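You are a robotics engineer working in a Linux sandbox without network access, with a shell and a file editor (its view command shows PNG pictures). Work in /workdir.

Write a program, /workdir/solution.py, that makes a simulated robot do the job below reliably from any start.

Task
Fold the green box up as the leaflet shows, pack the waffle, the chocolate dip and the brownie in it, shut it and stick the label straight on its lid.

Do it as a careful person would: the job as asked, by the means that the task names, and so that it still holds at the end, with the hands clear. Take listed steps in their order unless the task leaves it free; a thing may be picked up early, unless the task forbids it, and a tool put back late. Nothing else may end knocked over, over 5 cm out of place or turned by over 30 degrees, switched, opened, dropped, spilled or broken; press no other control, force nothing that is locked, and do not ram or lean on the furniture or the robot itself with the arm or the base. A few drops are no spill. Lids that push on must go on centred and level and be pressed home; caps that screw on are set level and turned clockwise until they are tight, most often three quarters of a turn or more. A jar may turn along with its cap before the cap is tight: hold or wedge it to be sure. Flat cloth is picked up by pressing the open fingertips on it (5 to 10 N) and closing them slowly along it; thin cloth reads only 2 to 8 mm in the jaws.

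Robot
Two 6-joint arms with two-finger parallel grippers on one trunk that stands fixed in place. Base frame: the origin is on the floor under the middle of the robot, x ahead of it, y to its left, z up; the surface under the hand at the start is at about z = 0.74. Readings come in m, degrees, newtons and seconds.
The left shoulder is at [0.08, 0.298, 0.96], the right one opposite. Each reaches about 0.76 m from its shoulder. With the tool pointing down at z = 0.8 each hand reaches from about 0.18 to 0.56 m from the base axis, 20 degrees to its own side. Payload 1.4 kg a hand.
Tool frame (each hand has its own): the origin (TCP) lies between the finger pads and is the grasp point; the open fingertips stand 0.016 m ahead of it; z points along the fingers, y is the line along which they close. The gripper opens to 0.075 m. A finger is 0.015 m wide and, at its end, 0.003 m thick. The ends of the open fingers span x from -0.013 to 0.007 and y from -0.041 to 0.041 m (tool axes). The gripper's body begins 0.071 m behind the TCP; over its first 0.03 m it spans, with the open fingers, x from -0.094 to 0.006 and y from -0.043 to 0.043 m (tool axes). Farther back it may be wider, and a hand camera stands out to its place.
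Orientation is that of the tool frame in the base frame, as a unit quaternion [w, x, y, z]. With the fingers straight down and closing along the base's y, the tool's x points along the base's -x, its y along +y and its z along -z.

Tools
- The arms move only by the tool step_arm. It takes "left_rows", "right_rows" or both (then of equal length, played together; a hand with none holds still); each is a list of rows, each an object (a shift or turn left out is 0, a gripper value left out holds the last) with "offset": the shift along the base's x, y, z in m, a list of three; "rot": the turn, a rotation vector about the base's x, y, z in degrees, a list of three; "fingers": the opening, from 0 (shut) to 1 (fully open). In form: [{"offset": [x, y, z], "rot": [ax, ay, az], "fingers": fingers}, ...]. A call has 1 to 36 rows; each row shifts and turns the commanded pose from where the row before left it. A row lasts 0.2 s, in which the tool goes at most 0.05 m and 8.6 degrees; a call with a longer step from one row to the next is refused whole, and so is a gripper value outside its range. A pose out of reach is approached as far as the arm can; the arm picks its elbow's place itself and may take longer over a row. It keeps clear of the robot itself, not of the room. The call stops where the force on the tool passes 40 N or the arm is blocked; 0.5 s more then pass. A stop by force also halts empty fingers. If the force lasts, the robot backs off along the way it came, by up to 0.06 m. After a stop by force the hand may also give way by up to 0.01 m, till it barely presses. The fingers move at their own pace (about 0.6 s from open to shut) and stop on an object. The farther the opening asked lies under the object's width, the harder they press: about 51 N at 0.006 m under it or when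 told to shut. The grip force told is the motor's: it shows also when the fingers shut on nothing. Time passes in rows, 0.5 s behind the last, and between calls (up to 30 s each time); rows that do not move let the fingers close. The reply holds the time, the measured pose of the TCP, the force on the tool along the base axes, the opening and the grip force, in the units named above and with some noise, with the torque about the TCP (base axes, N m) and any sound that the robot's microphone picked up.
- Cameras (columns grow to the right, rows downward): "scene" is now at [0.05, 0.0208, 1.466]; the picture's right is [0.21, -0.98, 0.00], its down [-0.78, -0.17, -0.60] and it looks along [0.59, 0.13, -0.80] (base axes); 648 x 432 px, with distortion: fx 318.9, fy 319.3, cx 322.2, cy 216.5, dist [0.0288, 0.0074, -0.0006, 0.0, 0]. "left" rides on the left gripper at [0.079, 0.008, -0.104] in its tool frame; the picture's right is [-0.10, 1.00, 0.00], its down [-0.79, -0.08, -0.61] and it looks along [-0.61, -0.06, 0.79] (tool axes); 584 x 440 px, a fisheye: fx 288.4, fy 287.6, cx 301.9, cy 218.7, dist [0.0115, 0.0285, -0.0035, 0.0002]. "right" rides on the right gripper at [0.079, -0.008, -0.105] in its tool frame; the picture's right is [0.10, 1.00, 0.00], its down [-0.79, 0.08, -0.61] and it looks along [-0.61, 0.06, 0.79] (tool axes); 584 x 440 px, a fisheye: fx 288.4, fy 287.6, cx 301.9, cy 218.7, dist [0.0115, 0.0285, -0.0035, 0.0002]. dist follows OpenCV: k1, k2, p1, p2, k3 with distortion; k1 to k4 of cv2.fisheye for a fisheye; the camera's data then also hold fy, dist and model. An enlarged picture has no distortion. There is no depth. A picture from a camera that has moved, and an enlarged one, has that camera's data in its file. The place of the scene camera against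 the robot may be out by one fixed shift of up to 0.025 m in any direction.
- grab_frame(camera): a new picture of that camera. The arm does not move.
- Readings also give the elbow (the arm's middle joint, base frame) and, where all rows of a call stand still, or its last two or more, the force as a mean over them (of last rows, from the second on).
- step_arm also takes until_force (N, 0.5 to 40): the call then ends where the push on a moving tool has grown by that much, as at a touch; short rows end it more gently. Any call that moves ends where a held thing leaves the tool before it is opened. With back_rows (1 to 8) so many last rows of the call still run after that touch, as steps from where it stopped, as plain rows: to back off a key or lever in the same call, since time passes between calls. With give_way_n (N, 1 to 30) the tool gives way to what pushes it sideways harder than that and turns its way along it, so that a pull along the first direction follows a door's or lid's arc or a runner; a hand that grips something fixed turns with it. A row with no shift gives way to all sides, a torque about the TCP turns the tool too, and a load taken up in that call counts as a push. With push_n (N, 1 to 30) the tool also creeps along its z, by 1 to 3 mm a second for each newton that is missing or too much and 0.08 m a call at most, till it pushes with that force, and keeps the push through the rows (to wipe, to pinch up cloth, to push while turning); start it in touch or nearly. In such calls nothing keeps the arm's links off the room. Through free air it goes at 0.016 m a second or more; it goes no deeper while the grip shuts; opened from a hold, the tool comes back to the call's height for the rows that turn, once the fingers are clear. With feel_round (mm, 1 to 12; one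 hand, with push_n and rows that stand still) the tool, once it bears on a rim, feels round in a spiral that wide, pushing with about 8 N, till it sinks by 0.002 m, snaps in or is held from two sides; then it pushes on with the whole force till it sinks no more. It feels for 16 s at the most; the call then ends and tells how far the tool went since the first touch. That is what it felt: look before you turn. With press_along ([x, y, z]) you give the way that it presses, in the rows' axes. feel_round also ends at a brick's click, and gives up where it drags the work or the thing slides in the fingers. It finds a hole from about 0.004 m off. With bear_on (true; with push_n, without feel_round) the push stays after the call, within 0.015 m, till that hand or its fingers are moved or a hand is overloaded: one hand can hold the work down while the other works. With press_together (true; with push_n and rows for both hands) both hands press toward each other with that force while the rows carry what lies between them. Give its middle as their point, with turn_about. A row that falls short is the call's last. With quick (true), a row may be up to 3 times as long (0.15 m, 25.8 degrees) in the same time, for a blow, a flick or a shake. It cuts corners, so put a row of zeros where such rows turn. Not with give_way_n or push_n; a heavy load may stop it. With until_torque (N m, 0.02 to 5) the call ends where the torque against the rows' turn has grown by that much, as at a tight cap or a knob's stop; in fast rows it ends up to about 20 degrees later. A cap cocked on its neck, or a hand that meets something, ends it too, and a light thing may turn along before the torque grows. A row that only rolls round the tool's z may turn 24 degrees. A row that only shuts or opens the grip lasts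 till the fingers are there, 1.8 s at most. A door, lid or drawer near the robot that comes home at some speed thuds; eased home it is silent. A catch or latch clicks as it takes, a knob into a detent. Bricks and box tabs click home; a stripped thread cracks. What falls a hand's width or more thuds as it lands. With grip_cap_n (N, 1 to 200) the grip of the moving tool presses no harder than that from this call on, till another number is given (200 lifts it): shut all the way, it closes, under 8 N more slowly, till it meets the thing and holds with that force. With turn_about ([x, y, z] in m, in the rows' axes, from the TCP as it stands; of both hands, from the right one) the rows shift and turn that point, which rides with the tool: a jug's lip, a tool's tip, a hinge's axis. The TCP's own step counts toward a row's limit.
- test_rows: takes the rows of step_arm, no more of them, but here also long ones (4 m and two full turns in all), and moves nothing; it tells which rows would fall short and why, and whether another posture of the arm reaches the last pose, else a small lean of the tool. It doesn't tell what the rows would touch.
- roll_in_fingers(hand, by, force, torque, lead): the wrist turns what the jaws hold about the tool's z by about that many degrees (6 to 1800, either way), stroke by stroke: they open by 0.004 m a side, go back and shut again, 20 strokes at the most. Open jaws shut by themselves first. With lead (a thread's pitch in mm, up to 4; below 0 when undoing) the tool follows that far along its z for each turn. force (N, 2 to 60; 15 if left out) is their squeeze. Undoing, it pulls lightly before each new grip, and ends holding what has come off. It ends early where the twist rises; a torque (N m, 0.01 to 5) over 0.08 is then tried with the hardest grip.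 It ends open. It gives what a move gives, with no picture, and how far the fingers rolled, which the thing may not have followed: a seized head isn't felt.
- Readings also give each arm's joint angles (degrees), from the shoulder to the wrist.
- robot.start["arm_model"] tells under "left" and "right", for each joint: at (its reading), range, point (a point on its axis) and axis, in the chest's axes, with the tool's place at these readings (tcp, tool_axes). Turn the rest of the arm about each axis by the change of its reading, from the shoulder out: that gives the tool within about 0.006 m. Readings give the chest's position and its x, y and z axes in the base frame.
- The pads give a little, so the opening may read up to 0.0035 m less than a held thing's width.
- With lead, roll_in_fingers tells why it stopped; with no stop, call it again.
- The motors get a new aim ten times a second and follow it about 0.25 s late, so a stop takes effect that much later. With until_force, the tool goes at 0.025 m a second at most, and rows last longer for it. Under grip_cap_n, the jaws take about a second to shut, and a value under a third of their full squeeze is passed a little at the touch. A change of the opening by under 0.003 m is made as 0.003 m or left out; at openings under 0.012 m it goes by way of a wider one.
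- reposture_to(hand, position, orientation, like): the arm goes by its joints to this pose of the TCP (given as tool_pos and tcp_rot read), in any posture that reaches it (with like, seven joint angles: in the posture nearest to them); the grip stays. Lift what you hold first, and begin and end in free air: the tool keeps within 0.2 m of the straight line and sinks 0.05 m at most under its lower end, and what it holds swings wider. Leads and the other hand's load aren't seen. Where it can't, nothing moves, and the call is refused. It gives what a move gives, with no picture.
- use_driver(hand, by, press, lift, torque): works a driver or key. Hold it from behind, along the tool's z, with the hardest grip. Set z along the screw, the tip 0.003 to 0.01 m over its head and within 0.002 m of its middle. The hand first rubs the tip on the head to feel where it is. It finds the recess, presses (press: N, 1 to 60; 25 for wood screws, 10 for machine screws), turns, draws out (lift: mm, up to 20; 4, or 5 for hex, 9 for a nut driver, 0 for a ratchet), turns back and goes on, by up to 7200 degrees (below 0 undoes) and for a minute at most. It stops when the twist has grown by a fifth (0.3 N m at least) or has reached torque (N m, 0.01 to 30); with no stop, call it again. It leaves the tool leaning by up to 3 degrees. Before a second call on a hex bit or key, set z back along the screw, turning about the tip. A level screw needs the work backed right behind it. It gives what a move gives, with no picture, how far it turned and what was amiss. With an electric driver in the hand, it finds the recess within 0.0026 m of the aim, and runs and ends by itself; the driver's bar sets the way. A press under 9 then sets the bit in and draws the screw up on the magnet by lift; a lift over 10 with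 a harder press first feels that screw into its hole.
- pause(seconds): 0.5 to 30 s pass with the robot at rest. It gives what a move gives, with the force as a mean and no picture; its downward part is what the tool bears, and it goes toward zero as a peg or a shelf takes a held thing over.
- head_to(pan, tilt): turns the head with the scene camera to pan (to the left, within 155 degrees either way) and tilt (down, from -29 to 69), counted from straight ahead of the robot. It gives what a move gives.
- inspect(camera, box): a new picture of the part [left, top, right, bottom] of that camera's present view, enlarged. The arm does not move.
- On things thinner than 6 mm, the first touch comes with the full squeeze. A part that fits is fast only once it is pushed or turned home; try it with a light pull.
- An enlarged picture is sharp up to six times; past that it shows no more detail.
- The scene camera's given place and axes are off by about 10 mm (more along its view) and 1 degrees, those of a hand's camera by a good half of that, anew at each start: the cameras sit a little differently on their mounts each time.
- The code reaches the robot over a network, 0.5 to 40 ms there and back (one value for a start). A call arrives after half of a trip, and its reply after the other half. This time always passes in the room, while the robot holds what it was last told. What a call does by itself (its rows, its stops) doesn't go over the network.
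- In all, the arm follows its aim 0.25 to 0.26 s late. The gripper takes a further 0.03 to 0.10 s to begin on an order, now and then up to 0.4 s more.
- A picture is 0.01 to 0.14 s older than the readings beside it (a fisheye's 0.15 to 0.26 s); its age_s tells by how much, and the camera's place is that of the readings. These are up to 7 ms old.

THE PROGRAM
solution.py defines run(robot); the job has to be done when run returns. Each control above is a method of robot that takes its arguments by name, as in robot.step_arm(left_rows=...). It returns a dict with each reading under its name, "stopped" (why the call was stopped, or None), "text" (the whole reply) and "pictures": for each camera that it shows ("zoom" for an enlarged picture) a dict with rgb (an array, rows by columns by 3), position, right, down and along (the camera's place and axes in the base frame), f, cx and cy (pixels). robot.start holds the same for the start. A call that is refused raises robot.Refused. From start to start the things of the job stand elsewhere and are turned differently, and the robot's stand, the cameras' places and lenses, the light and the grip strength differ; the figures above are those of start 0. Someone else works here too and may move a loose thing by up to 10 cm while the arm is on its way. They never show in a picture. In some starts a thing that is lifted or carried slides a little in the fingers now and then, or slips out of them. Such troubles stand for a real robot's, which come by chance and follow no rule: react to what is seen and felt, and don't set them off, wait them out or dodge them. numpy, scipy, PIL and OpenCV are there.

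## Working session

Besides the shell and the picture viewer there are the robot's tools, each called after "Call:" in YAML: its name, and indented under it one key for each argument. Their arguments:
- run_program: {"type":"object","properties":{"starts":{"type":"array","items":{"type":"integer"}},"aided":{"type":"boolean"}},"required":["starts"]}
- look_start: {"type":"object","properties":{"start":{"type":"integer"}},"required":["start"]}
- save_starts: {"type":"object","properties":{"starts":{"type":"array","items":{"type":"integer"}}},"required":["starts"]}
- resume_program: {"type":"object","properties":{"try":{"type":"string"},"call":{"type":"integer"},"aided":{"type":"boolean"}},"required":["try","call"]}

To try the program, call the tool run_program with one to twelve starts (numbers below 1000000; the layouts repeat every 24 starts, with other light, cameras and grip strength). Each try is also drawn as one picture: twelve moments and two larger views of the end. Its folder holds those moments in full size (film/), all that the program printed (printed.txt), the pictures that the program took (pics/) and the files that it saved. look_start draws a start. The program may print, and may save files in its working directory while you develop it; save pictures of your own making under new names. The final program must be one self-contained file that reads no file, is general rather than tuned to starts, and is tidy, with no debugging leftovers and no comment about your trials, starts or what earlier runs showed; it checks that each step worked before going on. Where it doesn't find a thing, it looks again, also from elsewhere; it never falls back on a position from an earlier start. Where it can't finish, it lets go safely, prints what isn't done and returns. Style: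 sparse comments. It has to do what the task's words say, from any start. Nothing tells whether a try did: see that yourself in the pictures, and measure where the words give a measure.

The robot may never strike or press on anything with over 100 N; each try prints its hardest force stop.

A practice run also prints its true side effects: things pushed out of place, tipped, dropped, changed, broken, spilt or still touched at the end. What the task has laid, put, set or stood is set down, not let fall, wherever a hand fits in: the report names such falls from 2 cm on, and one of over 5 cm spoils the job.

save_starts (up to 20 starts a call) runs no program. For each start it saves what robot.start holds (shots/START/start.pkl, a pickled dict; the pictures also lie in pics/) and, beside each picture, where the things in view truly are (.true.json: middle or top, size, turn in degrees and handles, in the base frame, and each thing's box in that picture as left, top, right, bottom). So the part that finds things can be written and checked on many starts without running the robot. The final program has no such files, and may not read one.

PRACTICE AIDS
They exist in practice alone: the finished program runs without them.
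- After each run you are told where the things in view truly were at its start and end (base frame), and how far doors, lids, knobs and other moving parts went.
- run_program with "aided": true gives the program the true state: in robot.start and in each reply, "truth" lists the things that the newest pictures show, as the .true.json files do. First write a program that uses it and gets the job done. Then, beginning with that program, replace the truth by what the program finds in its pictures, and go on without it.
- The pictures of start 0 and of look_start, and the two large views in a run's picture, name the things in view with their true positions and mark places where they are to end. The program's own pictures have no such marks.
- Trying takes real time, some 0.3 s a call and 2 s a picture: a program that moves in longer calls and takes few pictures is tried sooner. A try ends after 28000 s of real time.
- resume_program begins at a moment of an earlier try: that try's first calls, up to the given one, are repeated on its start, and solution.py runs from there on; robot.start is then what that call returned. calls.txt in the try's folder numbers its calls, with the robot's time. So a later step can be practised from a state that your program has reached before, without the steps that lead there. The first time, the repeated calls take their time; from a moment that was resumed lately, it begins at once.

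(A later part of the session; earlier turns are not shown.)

View /workdir/tmp/out.jpg

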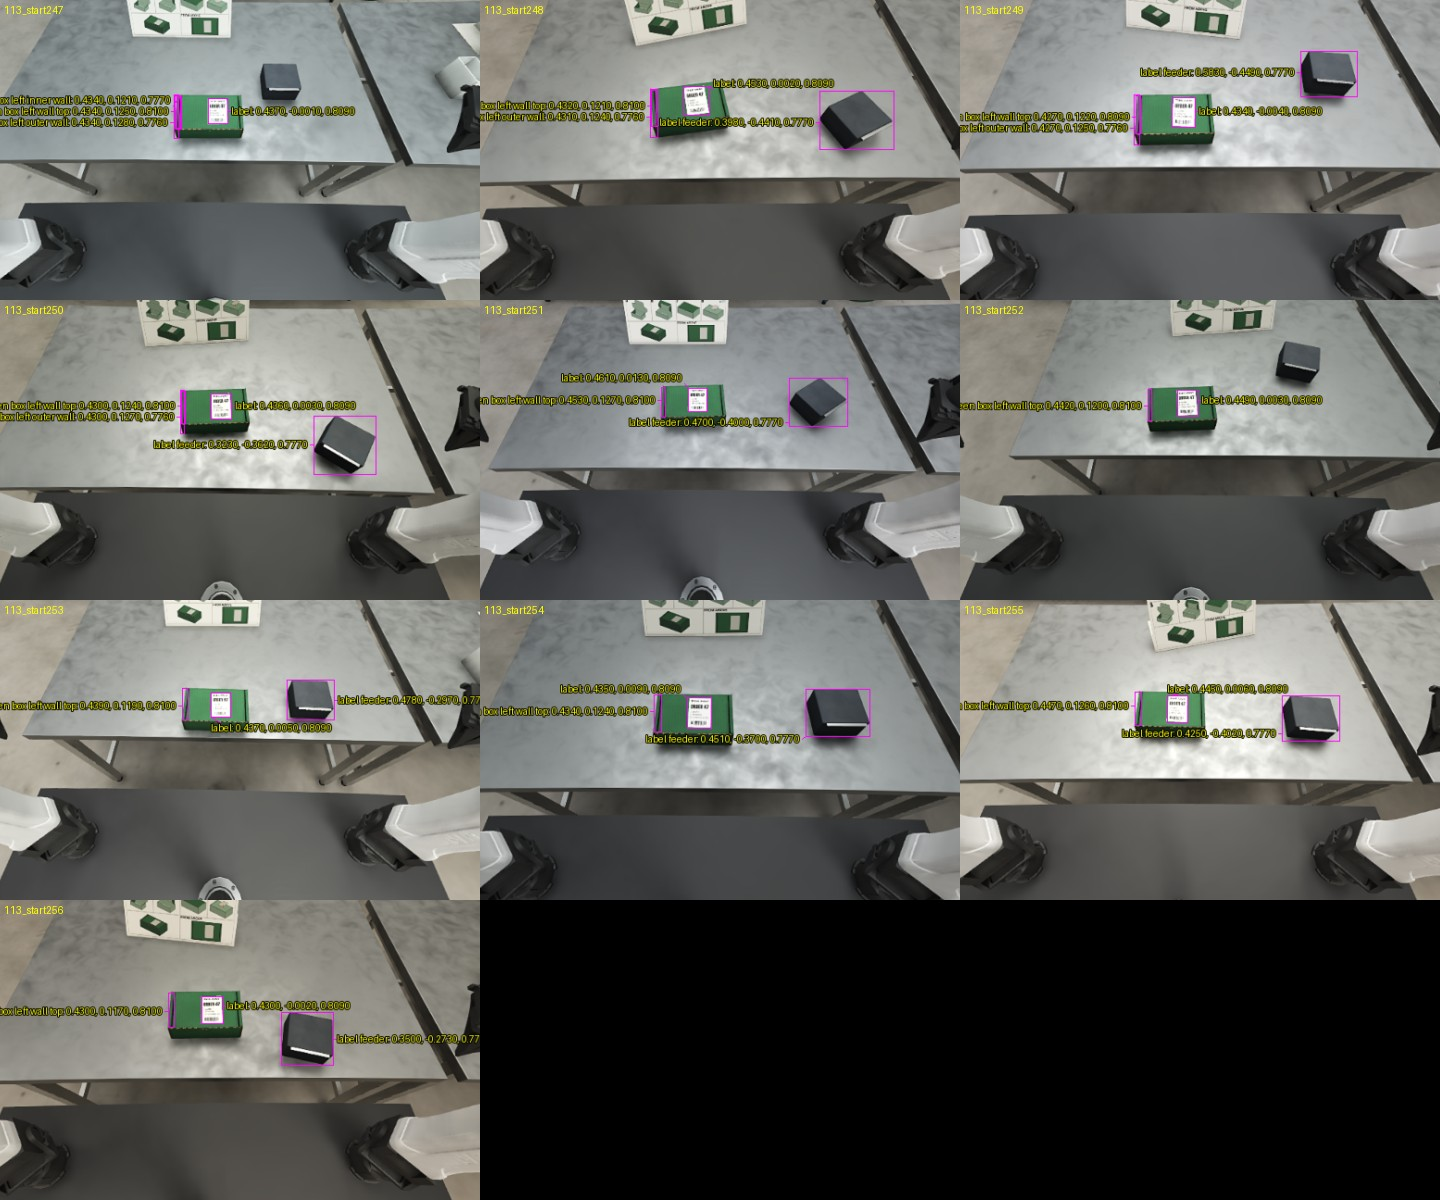

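View /workdir/runs/113_start247/film.png

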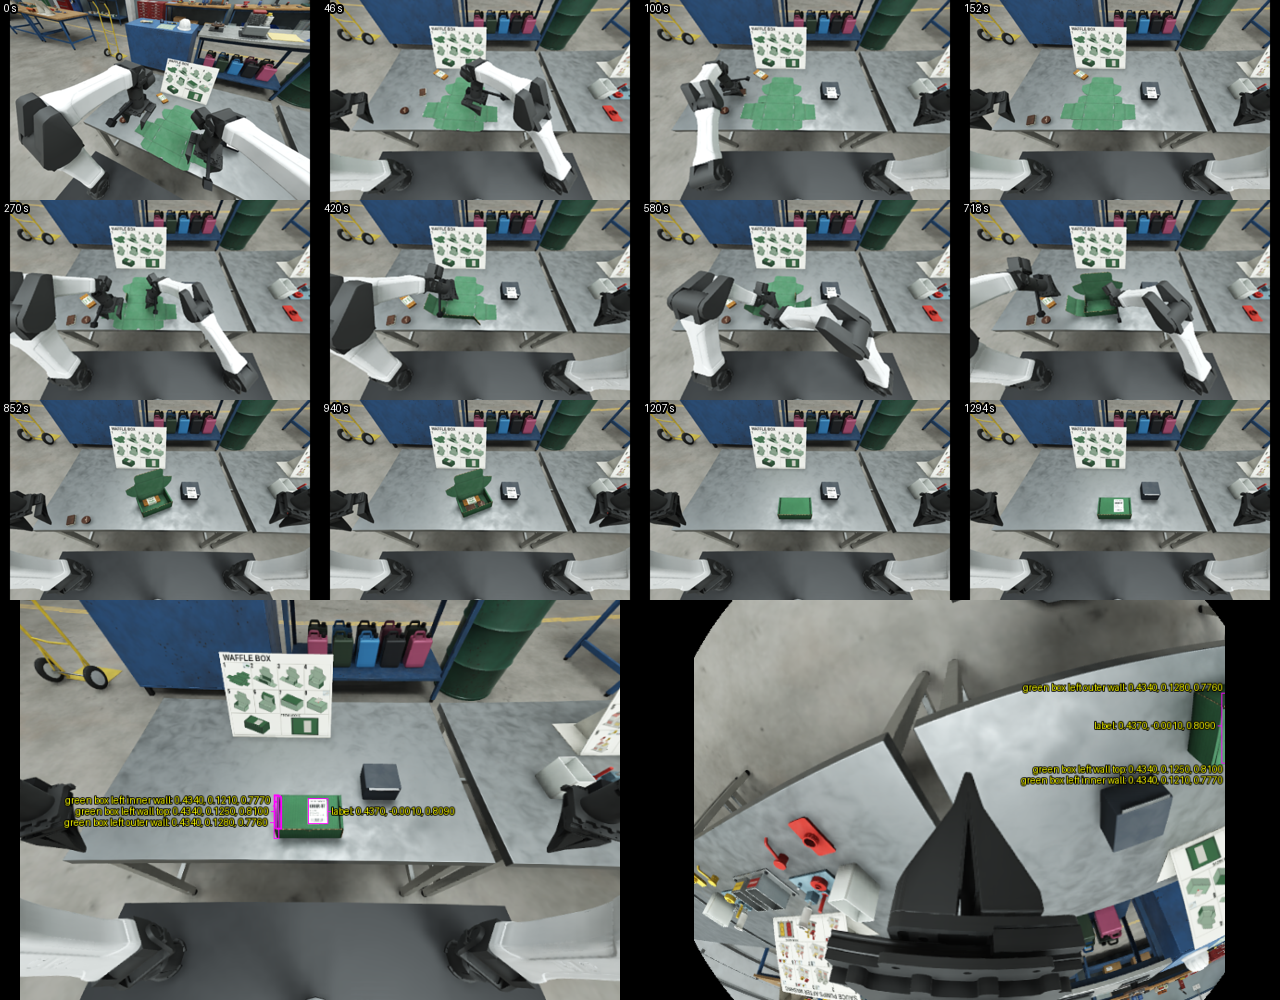

